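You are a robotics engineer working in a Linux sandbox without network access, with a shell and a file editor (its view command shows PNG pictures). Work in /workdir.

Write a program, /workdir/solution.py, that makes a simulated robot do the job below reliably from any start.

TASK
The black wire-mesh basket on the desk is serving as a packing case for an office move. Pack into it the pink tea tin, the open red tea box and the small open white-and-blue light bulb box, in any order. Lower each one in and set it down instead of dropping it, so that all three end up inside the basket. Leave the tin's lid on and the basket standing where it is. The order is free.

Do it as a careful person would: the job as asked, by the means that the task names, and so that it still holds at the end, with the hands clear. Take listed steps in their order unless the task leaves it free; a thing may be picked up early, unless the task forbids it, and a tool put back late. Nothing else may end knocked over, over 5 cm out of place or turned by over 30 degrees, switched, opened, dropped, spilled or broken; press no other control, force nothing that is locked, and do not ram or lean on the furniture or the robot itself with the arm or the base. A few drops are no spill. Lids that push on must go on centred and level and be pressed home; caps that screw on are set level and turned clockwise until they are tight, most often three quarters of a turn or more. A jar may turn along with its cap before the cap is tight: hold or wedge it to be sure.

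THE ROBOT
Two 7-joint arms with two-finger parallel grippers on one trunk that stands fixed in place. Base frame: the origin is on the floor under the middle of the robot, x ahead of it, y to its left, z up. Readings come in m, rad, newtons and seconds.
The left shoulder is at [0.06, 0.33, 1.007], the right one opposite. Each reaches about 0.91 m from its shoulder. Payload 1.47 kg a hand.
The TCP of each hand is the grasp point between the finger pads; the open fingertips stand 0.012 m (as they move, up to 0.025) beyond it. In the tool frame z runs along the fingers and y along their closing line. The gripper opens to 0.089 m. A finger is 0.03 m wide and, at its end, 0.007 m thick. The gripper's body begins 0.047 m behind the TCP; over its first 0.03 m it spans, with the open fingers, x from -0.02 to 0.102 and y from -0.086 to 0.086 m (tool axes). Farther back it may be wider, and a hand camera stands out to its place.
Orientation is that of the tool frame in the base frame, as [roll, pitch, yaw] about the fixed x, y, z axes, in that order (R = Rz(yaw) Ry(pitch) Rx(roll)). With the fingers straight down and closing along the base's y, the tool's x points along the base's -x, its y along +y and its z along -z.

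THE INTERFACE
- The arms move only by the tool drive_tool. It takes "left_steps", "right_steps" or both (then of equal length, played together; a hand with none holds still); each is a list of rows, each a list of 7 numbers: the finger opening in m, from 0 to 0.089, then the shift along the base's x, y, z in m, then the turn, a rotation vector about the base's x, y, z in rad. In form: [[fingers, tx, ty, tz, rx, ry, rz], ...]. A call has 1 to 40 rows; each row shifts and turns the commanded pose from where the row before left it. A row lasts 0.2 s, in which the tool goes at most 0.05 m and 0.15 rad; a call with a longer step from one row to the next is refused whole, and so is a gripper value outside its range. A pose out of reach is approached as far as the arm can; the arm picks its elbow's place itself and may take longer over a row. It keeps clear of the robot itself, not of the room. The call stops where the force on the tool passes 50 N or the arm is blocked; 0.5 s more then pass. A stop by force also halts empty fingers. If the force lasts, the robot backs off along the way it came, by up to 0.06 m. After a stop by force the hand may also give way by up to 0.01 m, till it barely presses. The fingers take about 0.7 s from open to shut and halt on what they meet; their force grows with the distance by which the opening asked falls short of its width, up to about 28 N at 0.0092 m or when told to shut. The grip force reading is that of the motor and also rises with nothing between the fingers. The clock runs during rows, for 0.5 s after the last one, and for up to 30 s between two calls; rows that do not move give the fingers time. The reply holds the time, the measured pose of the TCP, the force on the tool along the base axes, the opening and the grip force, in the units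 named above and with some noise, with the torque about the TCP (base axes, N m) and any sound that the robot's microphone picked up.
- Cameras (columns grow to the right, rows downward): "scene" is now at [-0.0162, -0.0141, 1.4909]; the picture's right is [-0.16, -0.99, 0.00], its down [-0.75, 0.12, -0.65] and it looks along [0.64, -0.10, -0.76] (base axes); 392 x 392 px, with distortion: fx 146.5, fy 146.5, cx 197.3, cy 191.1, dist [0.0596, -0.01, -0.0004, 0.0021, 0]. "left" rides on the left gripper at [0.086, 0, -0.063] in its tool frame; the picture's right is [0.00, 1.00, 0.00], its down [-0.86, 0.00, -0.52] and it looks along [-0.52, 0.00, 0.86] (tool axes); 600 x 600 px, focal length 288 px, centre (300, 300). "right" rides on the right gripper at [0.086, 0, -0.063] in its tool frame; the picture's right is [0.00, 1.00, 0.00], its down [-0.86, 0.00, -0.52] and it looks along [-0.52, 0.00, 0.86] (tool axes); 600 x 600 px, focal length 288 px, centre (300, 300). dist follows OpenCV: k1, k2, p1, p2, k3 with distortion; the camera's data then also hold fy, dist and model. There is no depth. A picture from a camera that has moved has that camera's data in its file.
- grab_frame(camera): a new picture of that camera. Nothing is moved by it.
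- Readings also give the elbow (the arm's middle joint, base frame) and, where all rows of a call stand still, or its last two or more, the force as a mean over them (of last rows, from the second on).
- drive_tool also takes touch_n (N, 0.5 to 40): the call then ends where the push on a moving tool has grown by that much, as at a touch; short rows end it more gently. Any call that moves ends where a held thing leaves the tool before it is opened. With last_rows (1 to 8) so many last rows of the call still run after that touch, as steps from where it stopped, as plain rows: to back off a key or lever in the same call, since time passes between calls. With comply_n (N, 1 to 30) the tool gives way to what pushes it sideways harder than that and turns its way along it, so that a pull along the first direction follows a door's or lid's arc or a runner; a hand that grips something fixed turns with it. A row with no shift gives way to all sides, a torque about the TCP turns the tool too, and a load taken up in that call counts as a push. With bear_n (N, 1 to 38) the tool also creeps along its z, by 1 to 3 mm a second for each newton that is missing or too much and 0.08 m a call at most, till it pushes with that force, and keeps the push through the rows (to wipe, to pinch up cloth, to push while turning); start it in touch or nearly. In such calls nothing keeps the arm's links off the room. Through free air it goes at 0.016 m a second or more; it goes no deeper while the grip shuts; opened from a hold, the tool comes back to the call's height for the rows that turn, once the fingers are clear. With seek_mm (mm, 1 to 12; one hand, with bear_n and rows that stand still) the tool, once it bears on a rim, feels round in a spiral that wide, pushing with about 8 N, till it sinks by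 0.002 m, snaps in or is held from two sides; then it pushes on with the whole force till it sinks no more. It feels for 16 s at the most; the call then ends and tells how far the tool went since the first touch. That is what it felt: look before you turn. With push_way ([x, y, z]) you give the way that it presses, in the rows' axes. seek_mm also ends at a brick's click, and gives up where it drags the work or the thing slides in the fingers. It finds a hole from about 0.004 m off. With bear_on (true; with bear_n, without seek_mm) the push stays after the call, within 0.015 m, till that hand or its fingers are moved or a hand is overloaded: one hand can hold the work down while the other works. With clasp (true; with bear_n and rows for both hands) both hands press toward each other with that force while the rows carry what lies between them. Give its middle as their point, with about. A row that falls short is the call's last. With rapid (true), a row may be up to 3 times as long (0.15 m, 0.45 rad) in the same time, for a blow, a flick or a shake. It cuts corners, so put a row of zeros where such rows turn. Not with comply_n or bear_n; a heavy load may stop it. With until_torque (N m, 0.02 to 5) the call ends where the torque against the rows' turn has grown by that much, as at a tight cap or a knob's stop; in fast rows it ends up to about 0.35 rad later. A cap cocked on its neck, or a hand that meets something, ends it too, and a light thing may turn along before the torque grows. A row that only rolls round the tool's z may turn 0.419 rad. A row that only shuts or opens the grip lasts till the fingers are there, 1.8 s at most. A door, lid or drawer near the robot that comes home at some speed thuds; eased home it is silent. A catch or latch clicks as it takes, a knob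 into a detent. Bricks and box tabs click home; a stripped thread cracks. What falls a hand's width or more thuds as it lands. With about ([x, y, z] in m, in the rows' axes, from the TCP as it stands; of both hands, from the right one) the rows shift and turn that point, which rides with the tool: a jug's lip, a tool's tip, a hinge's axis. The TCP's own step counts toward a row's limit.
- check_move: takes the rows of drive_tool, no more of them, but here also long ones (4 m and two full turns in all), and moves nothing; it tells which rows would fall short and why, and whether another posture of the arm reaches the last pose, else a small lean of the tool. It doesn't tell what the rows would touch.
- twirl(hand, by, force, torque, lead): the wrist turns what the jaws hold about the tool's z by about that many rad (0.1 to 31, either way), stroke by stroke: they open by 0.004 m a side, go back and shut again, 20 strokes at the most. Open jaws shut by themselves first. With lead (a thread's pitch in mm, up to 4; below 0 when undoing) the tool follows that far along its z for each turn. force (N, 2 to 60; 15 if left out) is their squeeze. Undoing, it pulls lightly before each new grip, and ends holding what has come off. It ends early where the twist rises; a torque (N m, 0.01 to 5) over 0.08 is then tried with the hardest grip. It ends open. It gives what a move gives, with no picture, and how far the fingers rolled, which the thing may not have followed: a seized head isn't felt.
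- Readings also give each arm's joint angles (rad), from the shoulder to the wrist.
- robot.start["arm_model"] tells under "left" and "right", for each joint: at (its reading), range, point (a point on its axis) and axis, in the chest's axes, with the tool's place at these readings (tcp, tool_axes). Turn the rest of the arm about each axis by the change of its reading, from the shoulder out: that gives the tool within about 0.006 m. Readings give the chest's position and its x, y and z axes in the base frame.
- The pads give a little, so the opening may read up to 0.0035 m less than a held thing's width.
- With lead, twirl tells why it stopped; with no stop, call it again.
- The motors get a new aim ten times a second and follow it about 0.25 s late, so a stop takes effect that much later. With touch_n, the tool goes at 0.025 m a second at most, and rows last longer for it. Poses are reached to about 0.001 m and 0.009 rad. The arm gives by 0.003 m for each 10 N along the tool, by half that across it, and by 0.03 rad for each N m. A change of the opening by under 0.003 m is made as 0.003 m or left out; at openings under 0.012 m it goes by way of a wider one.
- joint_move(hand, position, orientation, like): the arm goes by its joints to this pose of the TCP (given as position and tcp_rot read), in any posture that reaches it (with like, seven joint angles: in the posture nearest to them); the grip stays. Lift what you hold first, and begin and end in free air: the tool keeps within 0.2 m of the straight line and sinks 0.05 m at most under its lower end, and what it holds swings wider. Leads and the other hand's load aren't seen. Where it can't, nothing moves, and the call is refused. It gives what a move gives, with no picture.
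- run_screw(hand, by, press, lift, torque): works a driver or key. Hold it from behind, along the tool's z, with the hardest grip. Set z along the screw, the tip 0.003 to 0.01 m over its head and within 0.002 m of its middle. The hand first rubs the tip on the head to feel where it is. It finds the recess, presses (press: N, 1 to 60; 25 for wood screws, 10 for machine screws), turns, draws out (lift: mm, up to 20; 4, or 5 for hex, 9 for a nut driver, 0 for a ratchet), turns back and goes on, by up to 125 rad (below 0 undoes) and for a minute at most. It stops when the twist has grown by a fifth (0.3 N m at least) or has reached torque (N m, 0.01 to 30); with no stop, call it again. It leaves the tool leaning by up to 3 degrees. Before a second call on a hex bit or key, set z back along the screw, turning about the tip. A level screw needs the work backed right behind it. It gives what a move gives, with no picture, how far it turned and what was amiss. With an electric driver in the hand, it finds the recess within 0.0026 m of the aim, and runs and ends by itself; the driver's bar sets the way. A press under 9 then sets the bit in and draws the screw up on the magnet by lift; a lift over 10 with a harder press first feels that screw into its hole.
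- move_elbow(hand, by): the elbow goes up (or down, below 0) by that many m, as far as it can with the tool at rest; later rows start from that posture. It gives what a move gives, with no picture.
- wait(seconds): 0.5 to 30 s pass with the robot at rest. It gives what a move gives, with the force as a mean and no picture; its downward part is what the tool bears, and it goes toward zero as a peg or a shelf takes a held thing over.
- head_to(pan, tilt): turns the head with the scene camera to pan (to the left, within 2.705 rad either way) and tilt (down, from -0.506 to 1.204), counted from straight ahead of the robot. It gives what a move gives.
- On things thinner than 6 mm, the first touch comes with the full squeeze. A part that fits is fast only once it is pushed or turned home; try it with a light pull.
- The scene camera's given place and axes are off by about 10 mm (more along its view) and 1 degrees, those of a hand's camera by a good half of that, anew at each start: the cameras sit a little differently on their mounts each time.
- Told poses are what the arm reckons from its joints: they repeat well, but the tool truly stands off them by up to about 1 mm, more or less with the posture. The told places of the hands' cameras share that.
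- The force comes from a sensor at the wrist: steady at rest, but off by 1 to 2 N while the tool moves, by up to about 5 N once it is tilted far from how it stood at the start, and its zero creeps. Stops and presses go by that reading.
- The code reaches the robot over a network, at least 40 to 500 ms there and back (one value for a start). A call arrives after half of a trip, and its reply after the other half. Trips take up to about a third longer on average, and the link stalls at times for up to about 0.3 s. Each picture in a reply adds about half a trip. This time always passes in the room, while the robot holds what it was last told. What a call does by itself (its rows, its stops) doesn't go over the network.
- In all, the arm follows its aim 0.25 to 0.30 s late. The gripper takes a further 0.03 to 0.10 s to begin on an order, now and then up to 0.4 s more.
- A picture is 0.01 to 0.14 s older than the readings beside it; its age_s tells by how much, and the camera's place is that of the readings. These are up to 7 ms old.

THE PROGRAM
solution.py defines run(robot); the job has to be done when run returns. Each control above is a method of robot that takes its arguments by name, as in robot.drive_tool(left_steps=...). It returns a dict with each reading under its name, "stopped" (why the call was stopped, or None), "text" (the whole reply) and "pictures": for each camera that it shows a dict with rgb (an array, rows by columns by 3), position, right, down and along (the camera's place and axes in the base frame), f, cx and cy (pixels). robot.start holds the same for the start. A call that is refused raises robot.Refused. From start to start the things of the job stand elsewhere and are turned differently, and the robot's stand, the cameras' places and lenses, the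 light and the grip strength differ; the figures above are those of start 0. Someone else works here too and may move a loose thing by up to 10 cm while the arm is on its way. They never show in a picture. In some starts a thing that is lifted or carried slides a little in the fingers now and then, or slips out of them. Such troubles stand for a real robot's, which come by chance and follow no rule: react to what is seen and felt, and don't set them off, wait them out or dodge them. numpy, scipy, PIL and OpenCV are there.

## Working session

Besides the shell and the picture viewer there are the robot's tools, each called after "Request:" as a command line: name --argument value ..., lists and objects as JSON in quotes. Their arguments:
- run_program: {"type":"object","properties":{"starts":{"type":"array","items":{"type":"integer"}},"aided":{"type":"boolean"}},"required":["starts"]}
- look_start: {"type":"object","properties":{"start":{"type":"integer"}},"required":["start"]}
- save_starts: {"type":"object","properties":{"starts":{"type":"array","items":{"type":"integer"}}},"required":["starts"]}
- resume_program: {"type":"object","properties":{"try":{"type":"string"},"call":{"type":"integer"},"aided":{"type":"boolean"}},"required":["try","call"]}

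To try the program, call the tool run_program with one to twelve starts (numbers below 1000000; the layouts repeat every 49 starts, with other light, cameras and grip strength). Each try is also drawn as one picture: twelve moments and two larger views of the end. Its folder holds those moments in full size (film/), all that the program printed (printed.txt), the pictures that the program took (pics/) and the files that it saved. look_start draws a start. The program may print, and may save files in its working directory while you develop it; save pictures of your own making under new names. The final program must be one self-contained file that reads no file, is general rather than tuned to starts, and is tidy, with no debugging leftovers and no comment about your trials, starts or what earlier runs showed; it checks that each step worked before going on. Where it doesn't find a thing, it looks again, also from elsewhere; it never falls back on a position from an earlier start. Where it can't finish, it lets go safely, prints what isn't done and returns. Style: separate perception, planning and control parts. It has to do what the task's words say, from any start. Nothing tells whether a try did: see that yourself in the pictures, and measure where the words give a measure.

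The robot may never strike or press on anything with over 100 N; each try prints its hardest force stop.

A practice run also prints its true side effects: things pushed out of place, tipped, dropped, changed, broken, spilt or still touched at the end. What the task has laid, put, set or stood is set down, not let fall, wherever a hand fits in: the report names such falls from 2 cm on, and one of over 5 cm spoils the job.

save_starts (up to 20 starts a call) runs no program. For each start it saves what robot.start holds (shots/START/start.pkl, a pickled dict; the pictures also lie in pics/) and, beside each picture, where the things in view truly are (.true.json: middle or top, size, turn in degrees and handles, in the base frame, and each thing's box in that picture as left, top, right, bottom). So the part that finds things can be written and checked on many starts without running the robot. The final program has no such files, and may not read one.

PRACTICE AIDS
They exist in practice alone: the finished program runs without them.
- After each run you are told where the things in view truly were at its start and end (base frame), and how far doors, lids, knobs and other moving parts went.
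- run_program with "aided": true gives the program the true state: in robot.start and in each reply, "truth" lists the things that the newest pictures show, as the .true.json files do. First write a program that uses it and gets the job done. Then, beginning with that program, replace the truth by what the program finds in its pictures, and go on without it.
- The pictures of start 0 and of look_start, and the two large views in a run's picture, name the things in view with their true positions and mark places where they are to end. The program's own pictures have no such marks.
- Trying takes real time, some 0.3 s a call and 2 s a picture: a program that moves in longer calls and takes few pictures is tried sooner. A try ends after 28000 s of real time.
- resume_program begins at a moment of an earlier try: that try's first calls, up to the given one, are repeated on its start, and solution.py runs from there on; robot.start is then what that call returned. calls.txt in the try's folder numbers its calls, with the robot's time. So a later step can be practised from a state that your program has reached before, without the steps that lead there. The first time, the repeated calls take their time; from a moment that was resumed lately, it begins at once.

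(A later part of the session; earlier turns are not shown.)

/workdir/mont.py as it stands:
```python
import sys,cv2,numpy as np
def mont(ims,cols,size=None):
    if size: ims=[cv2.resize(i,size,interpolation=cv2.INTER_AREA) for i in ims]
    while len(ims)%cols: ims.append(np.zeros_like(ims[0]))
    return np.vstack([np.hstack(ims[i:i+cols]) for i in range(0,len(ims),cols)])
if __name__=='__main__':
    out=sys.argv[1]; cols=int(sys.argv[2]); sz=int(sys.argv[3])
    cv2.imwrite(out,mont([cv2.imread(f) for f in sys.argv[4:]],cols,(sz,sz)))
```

View /workdir/viz/a.png

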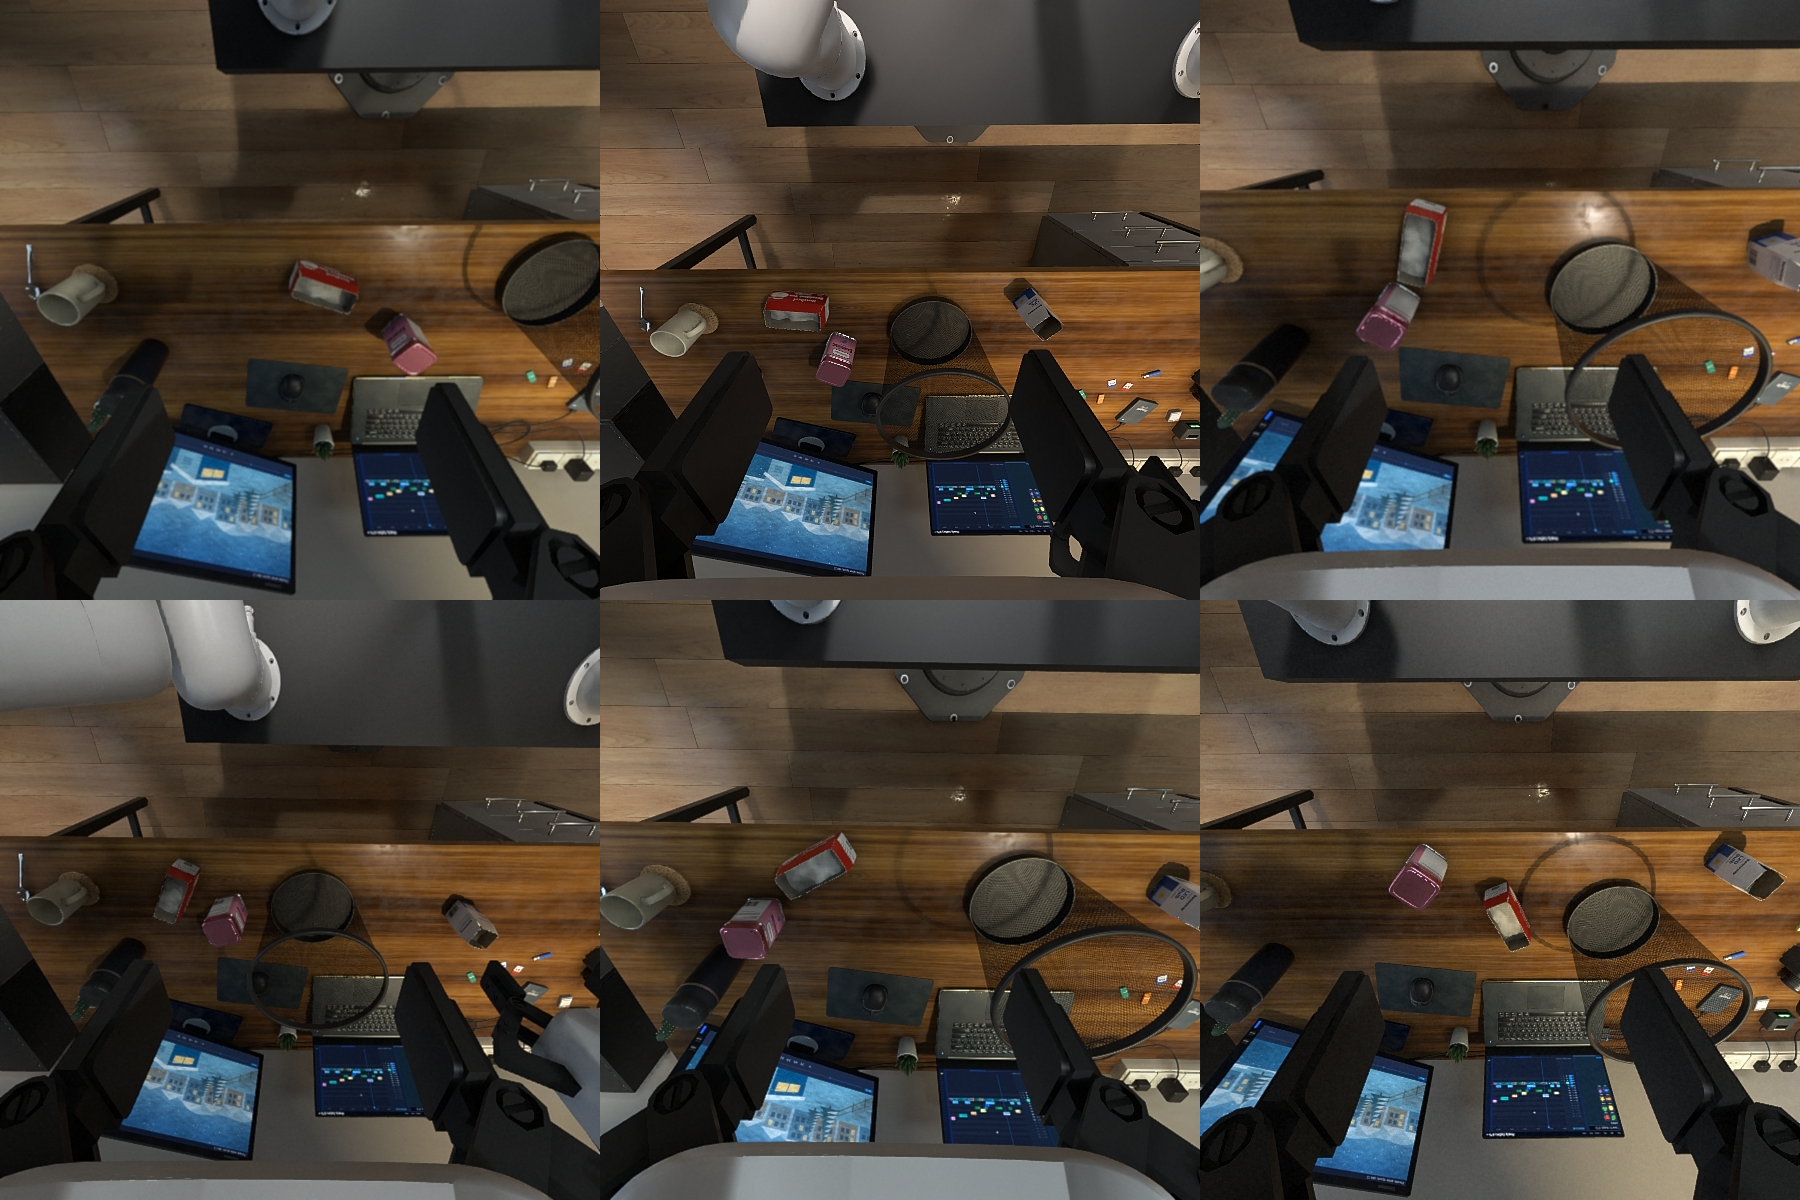

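View /workdir/viz/b.png

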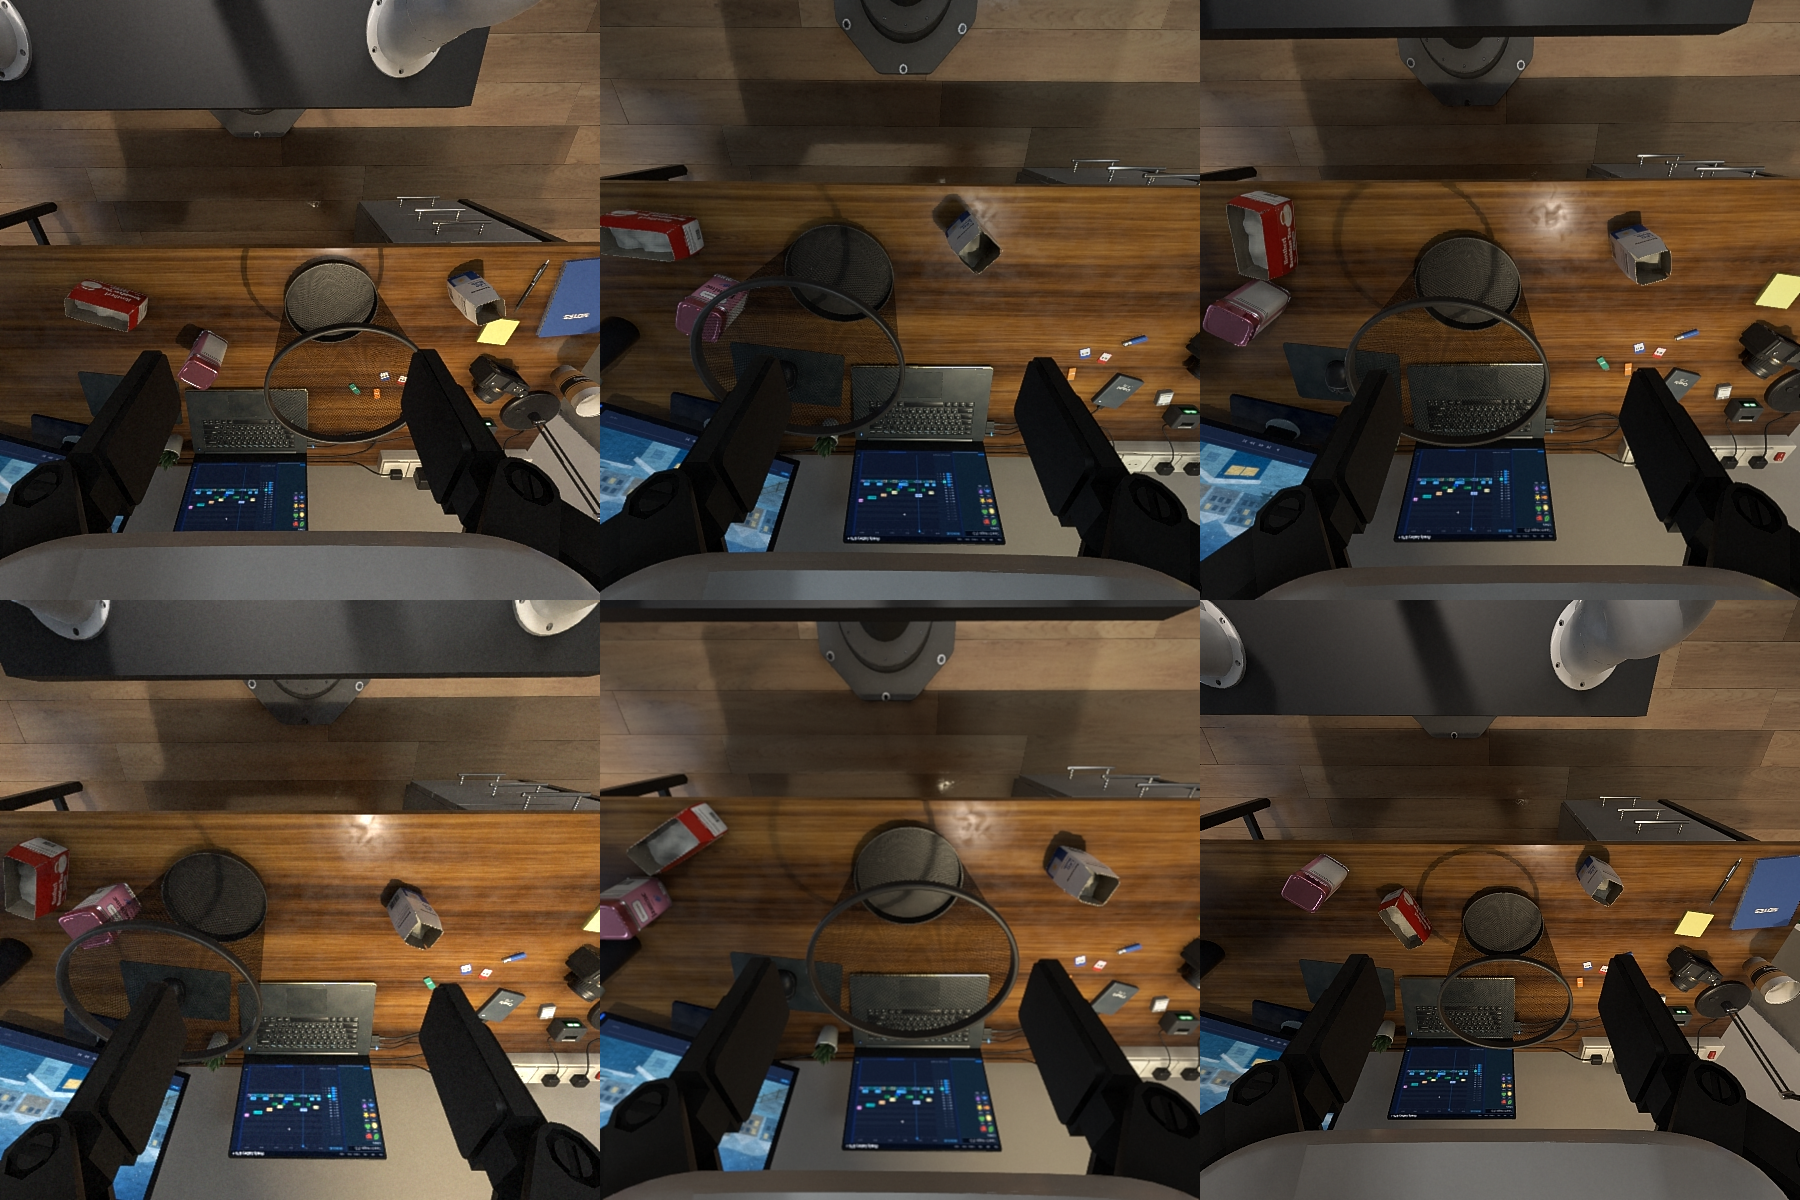

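View /workdir/viz/c.png

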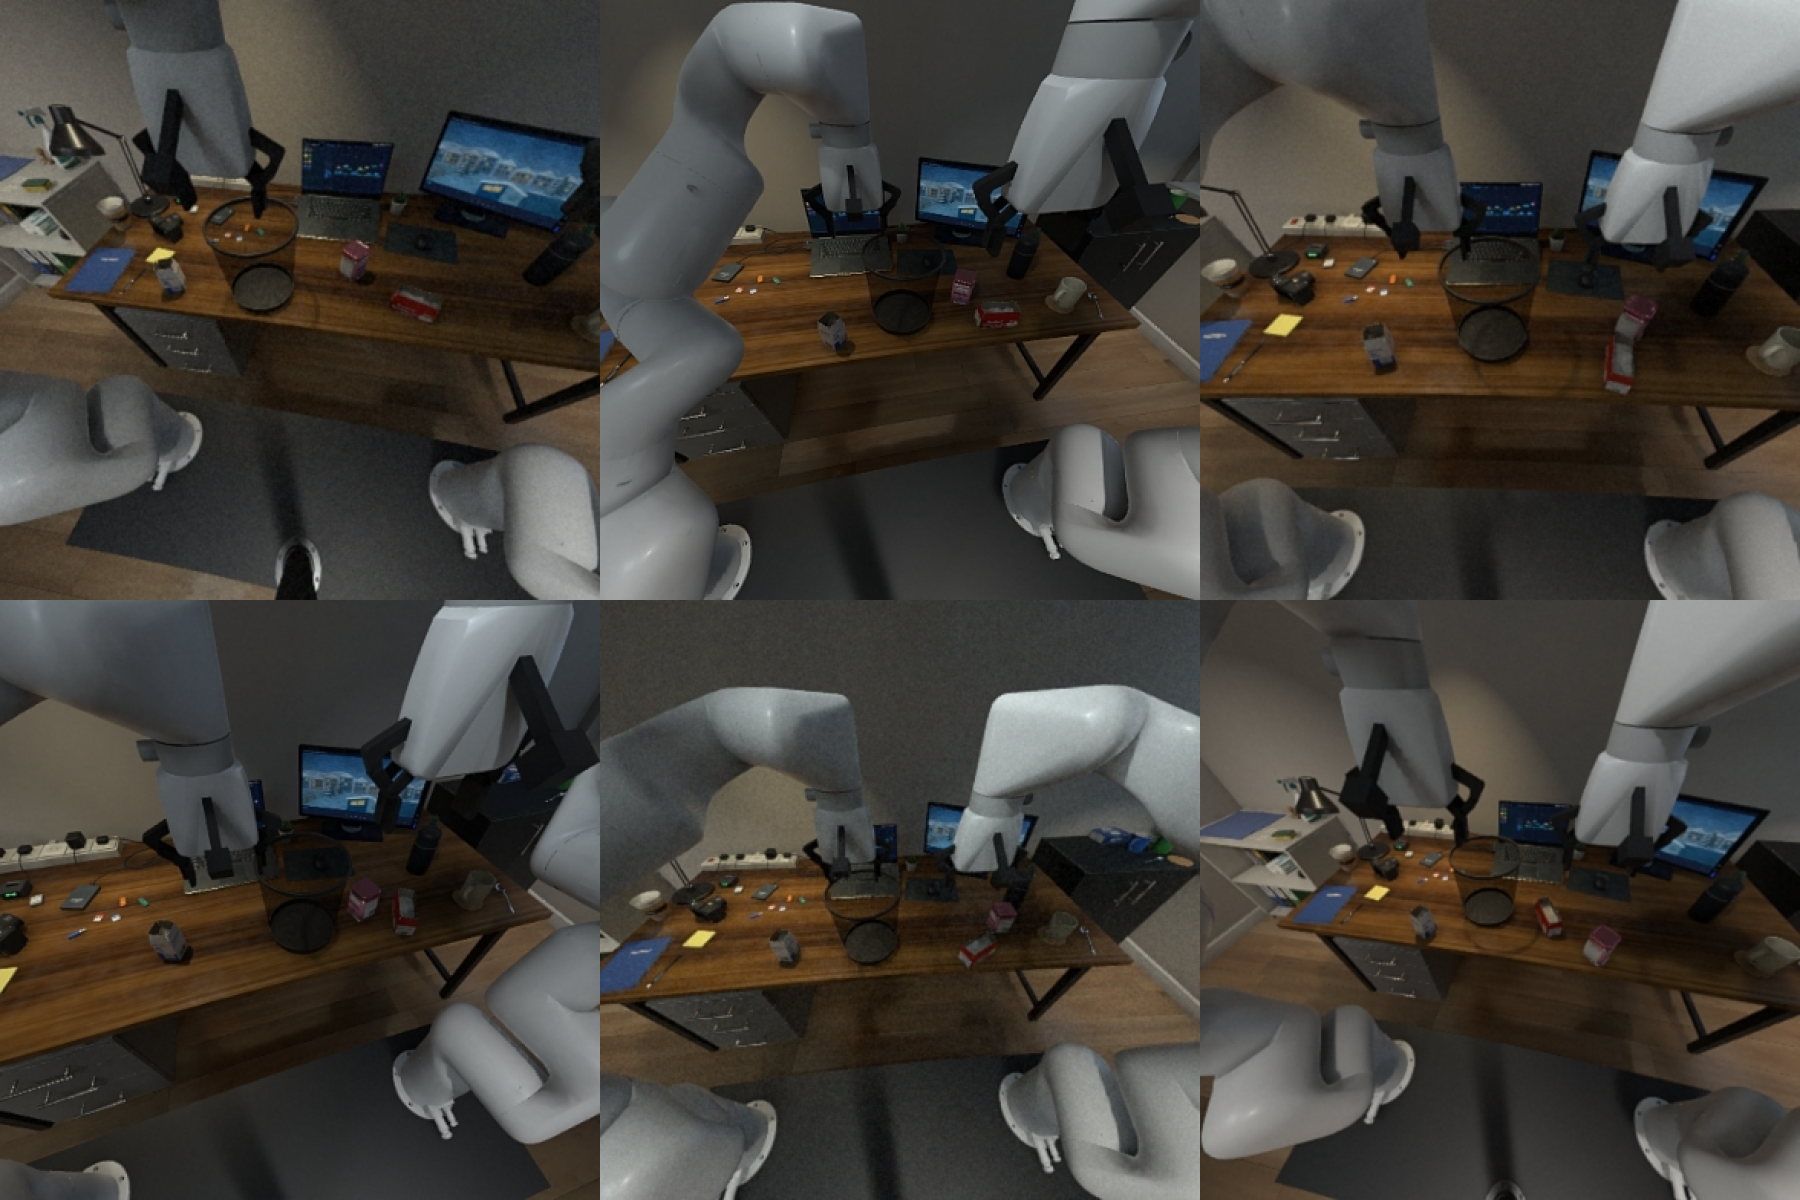

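```bash
cd /workdir; cat > util.py <<'E'
import json,pickle,cv2,numpy as np
def load(s):
    d=pickle.load(open(f'/workdir/shots/{s}/start.pkl','rb'))
    th={}
    for c in ['scene','left','right']:
        for t in json.load(open(f'/workdir/shots/{s}/pics/000_{c}.true.json'))['things']:
            th[t['name']]=t
    return d,th
def proj(p,P):
    P=np.asarray(P,float)-np.asarray(p['position'])
    z=P@np.asarray(p['along']); x=P@np.asarray(p['right'])/z; y=P@np.asarray(p['down'])/z
    if 'dist' in p:
        k1,k2,p1,p2,k3=p['dist']; r2=x*x+y*y; g=1+k1*r2+k2*r2**2+k3*r2**3
        x,y=x*g+2*p1*x*y+p2*(r2+2*x*x), y*g+p1*(r2+2*y*y)+2*p2*x*y
    return np.stack([p['cx']+p['f']*x,p['cy']+p.get('fy',p['f'])*y],-1)
def rectify(p,c,z,half,res=0.0005):
    n=int(2*half/res); a=(np.arange(n)-n/2+0.5)*res
    X,Y=np.meshgrid(c[0]-a,c[1]-a,indexing='ij')
    uv=proj(p,np.stack([X,Y,np.full_like(X,z)],-1)).astype(np.float32)
    return cv2.remap(p['rgb'],uv[...,0]-0.5,uv[...,1]-0.5,cv2.INTER_CUBIC)
def gam(im,g=0.6): return (255*(im/255.)**g).astype(np.uint8)
E
cat > t1.py <<'E'
from util import *
from mont import mont
ims=[]
for s,c in [(3,'left'),(5,'left'),(7,'left')]:
    d,th=load(s); p=d['pictures'][c]; b=th['waste paper basket']['centre']
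    for z in (0.755,1.035):
        im=gam(rectify(p,b,z,0.15)).copy()
        for r in (0.09,0.1,0.11) if z<0.8 else (0.12,0.13):
            for a in np.arange(0,6.28,0.1): cv2.circle(im,(int(300+r*2000*np.cos(a)),int(300+r*2000*np.sin(a))),1,(0,255,0),-1)
        ims.append(im[...,::-1])
cv2.imwrite('viz/a.png',mont(ims[0::2]+ims[1::2],3))
E
python3 t1.py
```

```text
(no output)
```

View /workdir/viz/a.png

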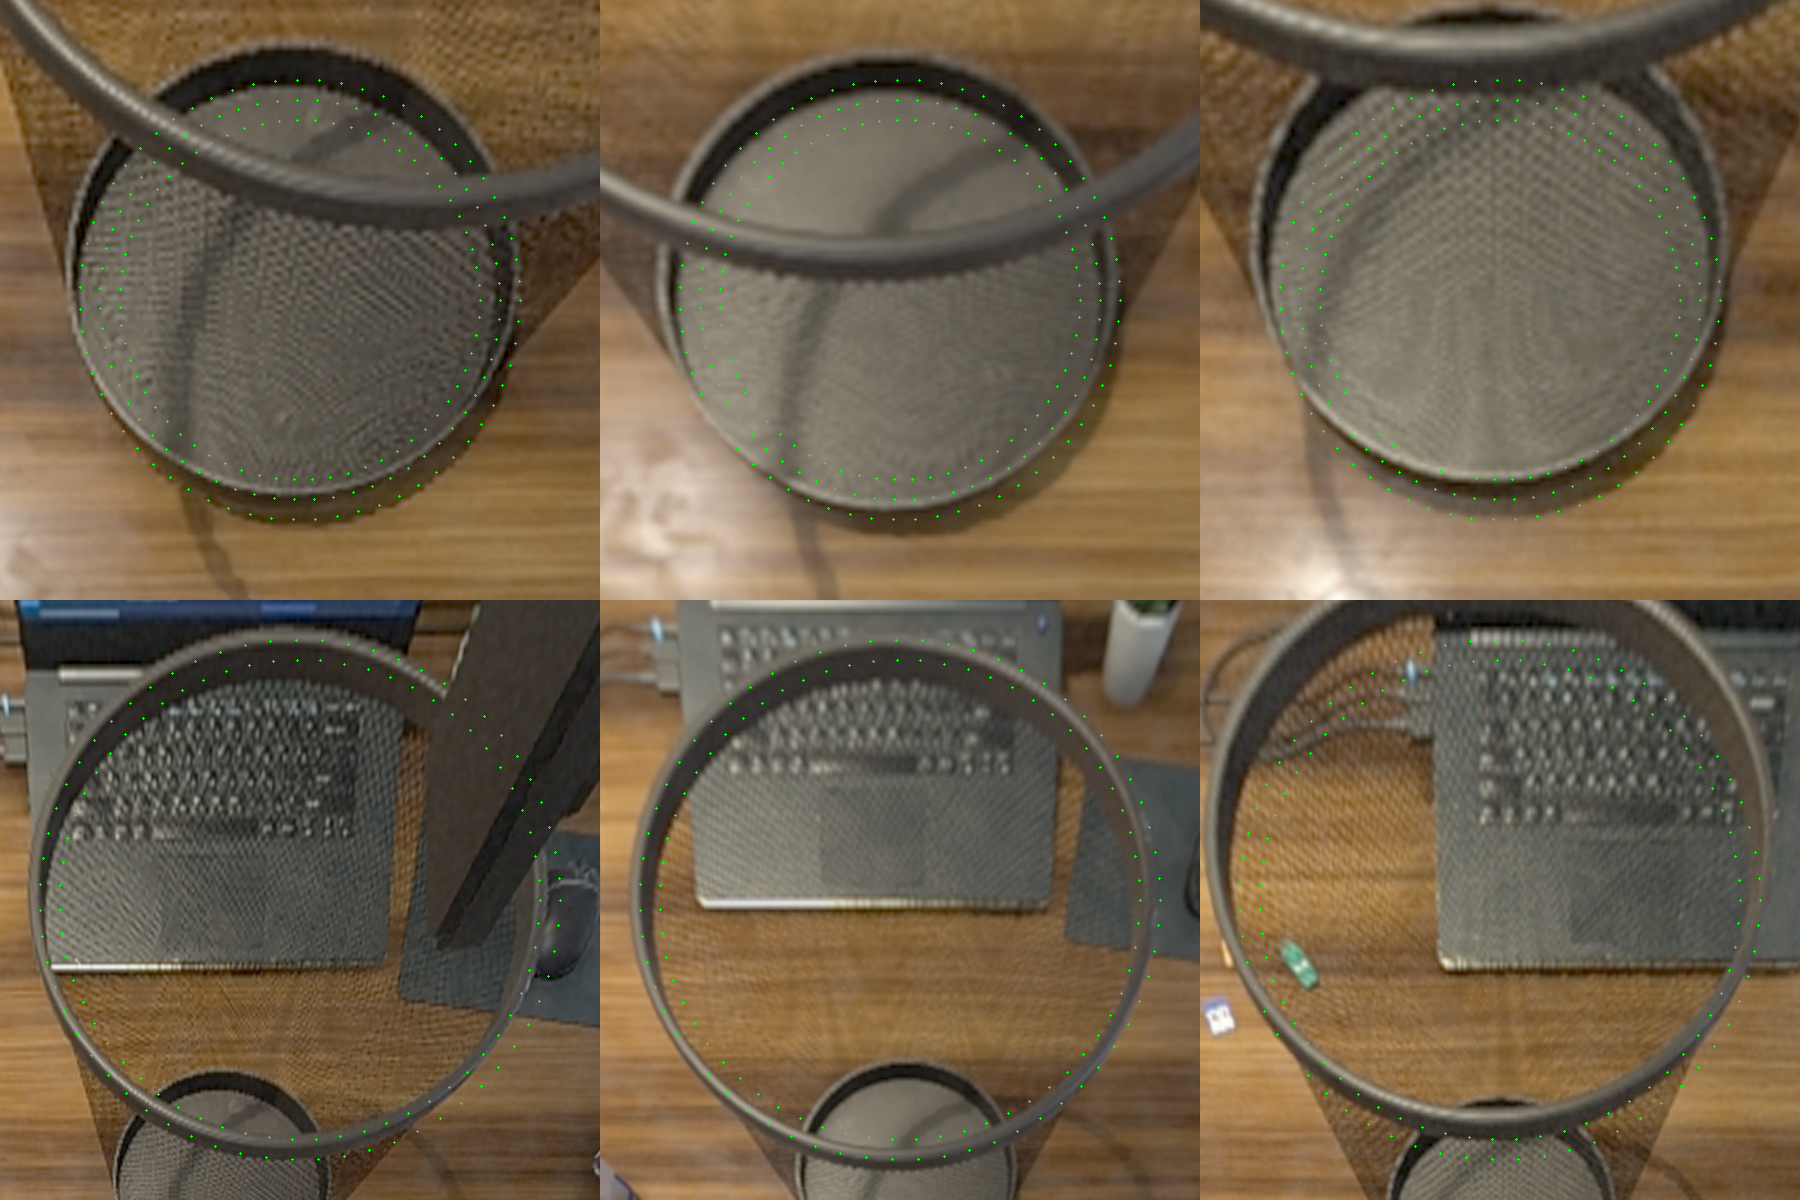

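```bash
cd /workdir; python3 - <<'E'
from util import *
for s in range(0,40,4):
    d,th=load(s); print(s,[(c,p['f'],p['cx'],p['cy'],p.get('dist')) for c,p in d['pictures'].items()])
E
cat > explib.py <<'E'
import numpy as np, pickle
from scipy.spatial.transform import Rotation as Rot
SH={'left':np.array([0.06,0.33,1.007]),'right':np.array([0.06,-0.33,1.007])}
def R0(psi):
    c,s=np.cos(psi),np.sin(psi)
    return np.array([[c,s,0],[s,-c,0],[0,0,-1.]])
def RR(psi,lean):
    return Rot.from_rotvec([lean[1],-lean[0],0]).as_matrix()@R0(psi)
def dirv(a): return np.array([np.cos(a),np.sin(a)])
class Arm:
    def __init__(s,robot,h,log):
        s.r=robot;s.h=h;s.log=log;s.rep=robot.start;s.psi=-np.pi if h=='left' else np.pi;s.gap=0.089;s.upd(robot.start)
    def upd(s,rep):
        s.rep=rep;s.p=np.array(rep[s.h+'_position']);s.R=Rot.from_euler('xyz',rep[s.h+'_tcp_rot']).as_matrix()
        z=s.R[:,2];n=np.hypot(z[0],z[1]);a=np.arctan2(n,-z[2]);s.lean=z[:2]/max(n,1e-9)*a
        x=Rot.from_rotvec([-s.lean[1],s.lean[0],0]).apply(s.R[:,0]);ps=np.arctan2(x[1],x[0])
        s.psi+=(ps-s.psi+np.pi)%(2*np.pi)-np.pi
    def go(s,p=None,psi=None,lean=None,gap=None,step=0.04,hold=0,tag='',**kw):
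        p=s.p if p is None else np.array(p,float);psi=s.psi if psi is None else psi;lean=s.lean if lean is None else np.array(lean,float)
        if gap is not None:s.gap=gap
        n=int(max(1,np.ceil(np.linalg.norm(p-s.p)/step),np.ceil((abs(psi-s.psi)+np.linalg.norm(lean-s.lean))/0.13)))
        rows=[];Rp=s.R
        for i in range(1,n+1):
            t=i/n;R=RR(s.psi+t*(psi-s.psi),s.lean+t*(lean-s.lean))
            rows.append([s.gap,*((p-s.p)/n),*Rot.from_matrix(R@Rp.T).as_rotvec()]);Rp=R
        rows+=[[s.gap,0,0,0,0,0,0]]*hold
        rows=[[float(v) for v in r] for r in rows]
        p0=s.psi
        for i in range(0,len(rows),40):
            rep=s.r.drive_tool(**{s.h+'_steps':rows[i:i+40]},**kw)
            if rep['stopped']:break
        s.psi=psi if not rep['stopped'] else s.psi
        s.upd(rep);s.log.append((s.h,tag,{k:v for k,v in rep.items() if k!='pictures'}))
        print(tag,s.h,'t',rep['time'],'err',np.round(s.p-p,4),'psi',round(s.psi-psi,3),'lean',np.round(s.lean-lean,3),'F',rep[s.h+'_wrist_force'],'gap',rep[s.h+'_finger_gap'],rep[s.h+'_gripper_force'],'stop',rep['stopped'],list(rep.get('pictures',{})))
        return rep
    def shot(s,tag,cam=None):
        rep=s.r.grab_frame(camera=cam or s.h);s.log.append((s.h,tag,rep));return rep
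    def view(s,cam,psi,tilt,tag,**kw):
        lean=dirv(psi)*tilt;R=RR(psi,lean);s.go(np.array(cam)-R@[0.086,0,-0.063],psi,lean,tag=tag,**kw);return s.shot(tag)
E
cat > exp1.py <<'E'
def run(robot):
    log=[];L=Arm(robot,'left',log);R=Arm(robot,'right',log)
    T={t['name']:t for t in robot.start['truth']};print(robot.start['truth'])
    r=R.go([0.33,-0.36,1.24],1.3,[0.1,0],tag='out');print(r['text']);print(r.keys())
    L.go([0.33,0.33,1.24],-1.3,[0.1,0],tag='out')
    for A,sg in((R,-1),(L,1)):
        r=A.view([0.45,sg*0.40,1.32],-sg*1.2,0.3,'v1')
        A.view([0.52,sg*0.15,1.32],-sg*0.3,0.55,'v2')
        A.view([0.42,sg*0.33,1.30],0,0.8,'v3')
        A.view([0.52,sg*0.50,1.28],sg*1.0,0.35,'v4')
        A.view([0.42,sg*0.40,1.30],0,0.55,'v5',gap=0.0,hold=3)
        A.go(gap=0.089,hold=3)
    print(r['text'])
    R.shot('scene','scene')
    c=np.array(T['tea tin']['centre']);R.view([c[0],c[1],1.05],0,0.55,'tin top')
    R.view([c[0]-0.02,c[1],1.0],0,0.55,'tin top')
    c=np.array(T['tea box']['centre']);R.view([c[0],c[1],1.02],0,0.55,'tea top')
    R.view([0.40,-0.49,0.97],0,1.25,'tin side')
    R.shot('scene','scene')
    c=np.array(T['light bulb box']['centre']);L.view([c[0],c[1],1.03],0,0.55,'bulb top')
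    L.view([c[0]+0.086,c[1],1.0],0,0,'bulb pre')
    L.shot('scene','scene')
    pickle.dump(log,open('log.pkl','wb'))
E
cat explib.py exp1.py > solution.py
```

```text
0 [('scene', 146.5, 197.3, 191.1, array([ 0.0596, -0.01  , -0.0004,  0.0021,  0.    ])), ('right', 288.0, 300.0, 300.0, None), ('left', 288.0, 300.0, 300.0, None)]
4 [('scene', 182.8, 197.3, 191.1, array([ 0.0596, -0.01  , -0.0004,  0.0021,  0.    ])), ('right', 288.0, 300.0, 300.0, None), ('left', 288.0, 300.0, 300.0, None)]
8 [('scene', 177.1, 197.3, 191.1, array([ 0.0596, -0.01  , -0.0004,  0.0021,  0.    ])), ('right', 288.0, 300.0, 300.0, None), ('left', 288.0, 300.0, 300.0, None)]
12 [('scene', 170.0, 197.3, 191.1, array([ 0.0596, -0.01  , -0.0004,  0.0021,  0.    ])), ('right', 288.0, 300.0, 300.0, None), ('left', 288.0, 300.0, 300.0, None)]
16 [('scene', 190.3, 197.3, 191.1, array([ 0.0596, -0.01  , -0.0004,  0.0021,  0.    ])), ('right', 288.0, 300.0, 300.0, None), ('left', 288.0, 300.0, 300.0, None)]
20 [('scene', 167.8, 197.3, 191.1, array([ 0.0596, -0.01  , -0.0004,  0.0021,  0.    ])), ('right', 288.0, 300.0, 300.0, None), ('left', 288.0, 300.0, 300.0, None)]
24 [('scene', 171.1, 197.3, 191.1, array([ 0.0596, -0.01  , -0.0004,  0.0021,  0.    ])), ('right', 288.0, 300.0, 300.0, None), ('left', 288.0, 300.0, 300.0, None)]
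28 [('scene', 142.4, 197.3, 191.1, array([ 0.0596, -0.01  , -0.0004,  0.0021,  0.    ])), ('right', 288.0, 300.0, 300.0, None), ('left', 288.0, 300.0, 300.0, None)]
32 [('scene', 180.8, 197.3, 191.1, array([ 0.0596, -0.01  , -0.0004,  0.0021,  0.    ])), ('right', 288.0, 300.0, 300.0, None), ('left', 288.0, 300.0, 300.0, None)]
36 [('scene', 184.5, 197.3, 191.1, array([ 0.0596, -0.01  , -0.0004,  0.0021,  0.    ])), ('right', 288.0, 300.0, 300.0, None), ('left', 288.0, 300.0, 300.0, None)]
```

Request:
run_program --starts '[0]' --aided true

```text
start 0: the program ran to its end; ended at 54 s after 39 calls; force stops 0; side effects: none; picture: runs/003_start0/film.png
truly, at the start (base frame, m): tea tin middle [0.581, -0.492, 0.806], turned -144.0 degrees; waste paper basket middle [0.534, -0.084, 0.895], turned 32.0 degrees; tea box middle [0.425, -0.493, 0.789], turned -155.0 degrees; light bulb box middle [0.468, 0.305, 0.809], turned 107.0 degrees
truly, at the end (base frame, m): tea tin middle [0.581, -0.492, 0.806], turned -144.0 degrees; waste paper basket middle [0.534, -0.084, 0.895], turned 32.0 degrees; tea box middle [0.425, -0.493, 0.789], turned -155.0 degrees; light bulb box middle [0.468, 0.305, 0.809], turned 107.0 degrees; lid middle [0.581, -0.492, 0.857], turned -144.0 degrees; mug middle [0.5, -0.7, 0.803], turned 110.0 degrees; coaster middle [0.5, -0.7, 0.753], turned -90.0 degrees; coffee flask middle [0.7, -0.62, 0.837], turned -90.0 degrees; flask lid middle [0.7, -0.62, 0.922], turned -90.0 degrees; teaspoon middle [0.47, -0.83, 0.757], turned -20.0 degrees
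truly, parts that move: monitor power button slides from 0 (shut) to 1 (open) mm: -0 at the start, -0 to -0 on the way, -0 at the end; menu mouse button slides from 0 (shut) to 1 (open) mm: -0 at the start, -0 to -0 on the way, -0 at the end; scroll wheel turns from 0 (shut) to 360 (open) degrees: -0 at the start, -0 to -0 on the way, -0 at the end
ngles', 'right_elbow', "right joints allow a turn about the tool's z of", 'chest position', 'chest axes', 'head pan, tilt', 'truth', 'pictures'])
out left t 7.3 err [ 0.     -0.0004  0.0001] psi 0.001 lean [ 0.001 -0.004] F [-0.4, -0.1, -0.2] gap 0.0888 0.2 stop None []
v1 right t 8.9 err [ 0.0001  0.     -0.0001] psi 0.004 lean [ 0. -0.] F [0.0, -0.1, -0.3] gap 0.0888 0.0 stop None []
v2 right t 11.9 err [-0.0005 -0.0007  0.0001] psi -0.002 lean [ 0.002 -0.007] F [-0.4, -0.4, 0.4] gap 0.0888 0.1 stop None []
v3 right t 13.9 err [-0.0006 -0.0002 -0.0005] psi 0.009 lean [0.003 0.01 ] F [0.4, -0.1, 0.4] gap 0.0888 0.1 stop None []
v4 right t 17.6 err [0.0007 0.0001 0.0005] psi -0.007 lean [-0.002  0.002] F [0.2, 0.2, 0.3] gap 0.0888 0.1 stop None []
v5 right t 21.4 err [ 0.0007  0.0003 -0.0002] psi 0.001 lean [ 0.002 -0.003] F [0.1, 0.0, 0.0] gap 0.0 20.1 stop None []
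 right t 23.6 err [ 0.0001 -0.0001  0.    ] psi -0.001 lean [ 0.    -0.002] F [0.1, -0.1, -0.1] gap 0.0888 0.0 stop None []
v1 left t 25.3 err [0.0007 0.0002 0.0007] psi -0.008 lean [-0.002  0.003] F [-0.3, 0.3, -0.1] gap 0.0888 0.0 stop None []
v2 left t 28.3 err [-0.0004 -0.0004 -0.0016] psi 0.008 lean [-0.003  0.002] F [0.0, 0.2, -0.1] gap 0.0888 0.1 stop None []
v3 left t 30.3 err [0.0001 0.0003 0.0002] psi -0.003 lean [0.001 0.   ] F [0.2, -0.3, 0.0] gap 0.0888 0.1 stop None []
v4 left t 33.8 err [ 0.0014 -0.0003  0.0004] psi -0.002 lean [ 0.001 -0.002] F [-0.4, 0.1, -0.1] gap 0.0888 0.1 stop None []
v5 left t 37.6 err [-0.0001 -0.001  -0.0015] psi 0.002 lean [0.003 0.003] F [0.3, 0.3, -0.1] gap 0.0 22.7 stop None []
 left t 39.8 err [ 0.      0.     -0.0001] psi 0.0 lean [0. 0.] F [0.1, 0.3, -0.2] gap 0.0888 0.1 stop None []
taken
tin top right t 42.4 err [-0.0008  0.0003 -0.0002] psi 0.002 lean [-0.002  0.009] F [0.1, -0.1, 0.1] gap 0.0888 0.0 stop None []
tin top right t 43.7 err [-0.0001 -0.0007  0.0006] psi -0.002 lean [ 0.003 -0.003] F [-0.1, 0.1, 0.3] gap 0.0888 0.1 stop None []
tea top right t 46.1 err [0.0011 0.0006 0.0009] psi -0.003 lean [-0.    -0.006] F [0.0, -0.2, -0.1] gap 0.0888 0.0 stop None []
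tin side right t 49.0 err [-0.0008 -0.0002 -0.0003] psi 0.011 lean [-0.008  0.008] F [0.1, -0.2, 0.3] gap 0.0888 0.2 stop None []
bulb top left t 51.6 err [-0.     -0.0004  0.0006] psi 0.003 lean [0.002 0.005] F [0.0, -0.2, -0.1] gap 0.0888 0.1 stop None []
bulb pre left t 53.4 err [0.0003 0.0006 0.0007] psi 0.004 lean [-0.002 -0.008] F [-0.2, -0.1, 0.2] gap 0.0888 0.1 stop None []
```

```bash
cd /workdir; ls runs/003_start0 runs/003_start0/pics; head -c 3000 runs/003_start0/printed.txt; cat runs/003_start0/calls.txt | head -8; python3 mont.py viz/a.png 3 600 $(ls runs/003_start0/pics/*right.png | sed -n '2,10p')
```

```text
runs/003_start0:
calls.txt
film
film.png
log.pkl
pics
printed.txt
solution.py

runs/003_start0/pics:
000_left.json
000_left.png
000_right.json
000_right.png
000_scene.json
000_scene.png
005_right.json
005_right.png
007_right.json
007_right.png
010_right.json
010_right.png
012_right.json
012_right.png
015_right.json
015_right.png
018_left.json
018_left.png
021_left.json
021_left.png
023_left.json
023_left.png
026_left.json
026_left.png
028_left.json
028_left.png
031_scene.json
031_scene.png
033_right.json
033_right.png
035_right.json
035_right.png
038_right.json
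038_right.png
040_right.json
040_right.png
041_scene.json
041_scene.png
043_left.json
043_left.png
045_left.json
045_left.png
046_scene.json
046_scene.png
[{'name': 'tea tin', 'centre': [0.581, -0.492, 0.806], 'size': [0.074, 0.074, 0.113], 'yaw': -144.0, 'tilt': 0, 'foot_top_z': [0.75, 0.863]}, {'name': 'waste paper basket', 'centre': [0.534, -0.084, 0.895], 'size': [0.26, 0.26, 0.29], 'yaw': 32.0, 'tilt': 0, 'foot_top_z': [0.75, 1.04]}, {'name': 'tea box', 'centre': [0.425, -0.493, 0.789], 'size': [0.14, 0.066, 0.078], 'yaw': -155.0, 'tilt': 0, 'foot_top_z': [0.75, 0.828]}, {'name': 'light bulb box', 'centre': [0.468, 0.305, 0.809], 'size': [0.062, 0.062, 0.118], 'yaw': 107.0, 'tilt': 0, 'foot_top_z': [0.75, 0.868]}]
out right t 3.6 err [ 0.0006 -0.0006 -0.0001] psi -0.003 lean [-0.001  0.   ] F [0.0, -0.4, -0.1] gap 0.0888 0.0 stop None []
time: 3.6
left_position: [0.3199, -0.0098, 1.2314]
left_tcp_rot: [-3.141, 0.0, -3.141]
left_wrist_force: [-0.2, -0.2, 0.0]
left_wrist_torque: [0.03, -0.02, -0.01]
left_finger_gap: 0.0888
left_gripper_force: 0.1
left_joint angles: [0.81, -0.012, 0.106, 1.278, 0.002, 1.876, -2.225]
left_elbow: [0.0889, 0.2909, 1.3009]
right_position: [0.3306, -0.3606, 1.2399]
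right_tcp_rot: [3.046, -0.027, 1.298]
right_wrist_force: [0.0, -0.4, -0.1]
right_wrist_torque: [0.07, -0.01, -0.01]
right_finger_gap: 0.0888
right_gripper_force: 0.0
right_joint angles: [0.522, -0.644, -0.314, 1.772, -0.222, 1.885, -1.117]
right_elbow: [-0.05, -0.412, 1.2709]
right joints allow a turn about the tool's z of: [5.585, -3.142]
chest position: [0.0, -0.0001, 1.0069]
chest axes: [[1.0, 0.0, 0.0], [0.0, 1.0, 0.0], [0.0, 0.0, 1.0]]
head pan, tilt: [-0.162, 0.869]
dict_keys(['stopped', 'text', 'time', 'left_position', 'left_tcp_rot', 'left_wrist_force', 'left_wrist_torque', 'left_finger_gap', 'left_gripper_force', 'left_joint angles', 'left_elbow', 'right_position', 'right_tcp_rot', 'right_wrist_force', 'right_wrist_torque', 'right_finger_gap', 'right_gripper_force', 'right_joint angles', 'right_elbow', "right joints allow a turn about the tool's z of", 'chest position', 'chest axes', 'head pan, tilt', 'truth', 'pictures'])
out left t 7.3 err [ 0.     -0.0004  0.0001] psi 0.001 lean [ 0.001 -0.004] F [-0.4, -0.1, -0.2] gap 0.0888 0.2 stop None []
v1 right t 8.9 err [ 0.0001  0.     -0.0001] psi 0.004 lean [ 0. -0.] F [0.0, -0.1, -0.3] gap 0.0888 0.0 stop None []
v2 right t 11.9 err [-0.0005 -0.0007  0.0001] psi -0.002 lean [ 0.002 -0.007] F [-0.4, -0.4, 0.4] gap 0.0888 0.1 stop None []
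v3 right t 13.9 err [-0.0006 -0.0002 -0.0005] psi 0.009 lean [0.003 0.01 ] F [0.4, -0.1, 0.4] gap 0.0888 0.1 stop None []
v4 right t 17.6 err [0.0007 0.0001 0.0005] psi -0.007 lean [-0.002  0.002] F [0.2, 0.2, 0.3] gap 0.0888 0.1 stop None []
v5 right t 21.4 err [ 0.0007  0.0003 -0.0002] psi 0.001 lean [ 0.002 -0.003] F [0.1, 0.0, 0.0] gap 0.0 20.1 stop None []
 right t 23.6 err [ 0.0001 -0.0001  0.    ] psi -0.001 lean [ 0.    -0.002] F [0.1, -0.1, -0.1] gap 0.0888 0.0 stop None []
v1 left t 25.3 err [0.0007 0.0002 0.0007] psi -0.008 lean [-0.002  0.003] F [-0.3, 0.3, -0.1] gap 0.0888 0.0 stop None []
v2 left t 28.3 1 3.6 s drive_tool
2 7.3 s drive_tool
3 8.9 s drive_tool
4 9.0 s grab_frame
5 11.9 s drive_tool
6 12.0 s grab_frame
7 13.9 s drive_tool
8 14.0 s grab_frame
```

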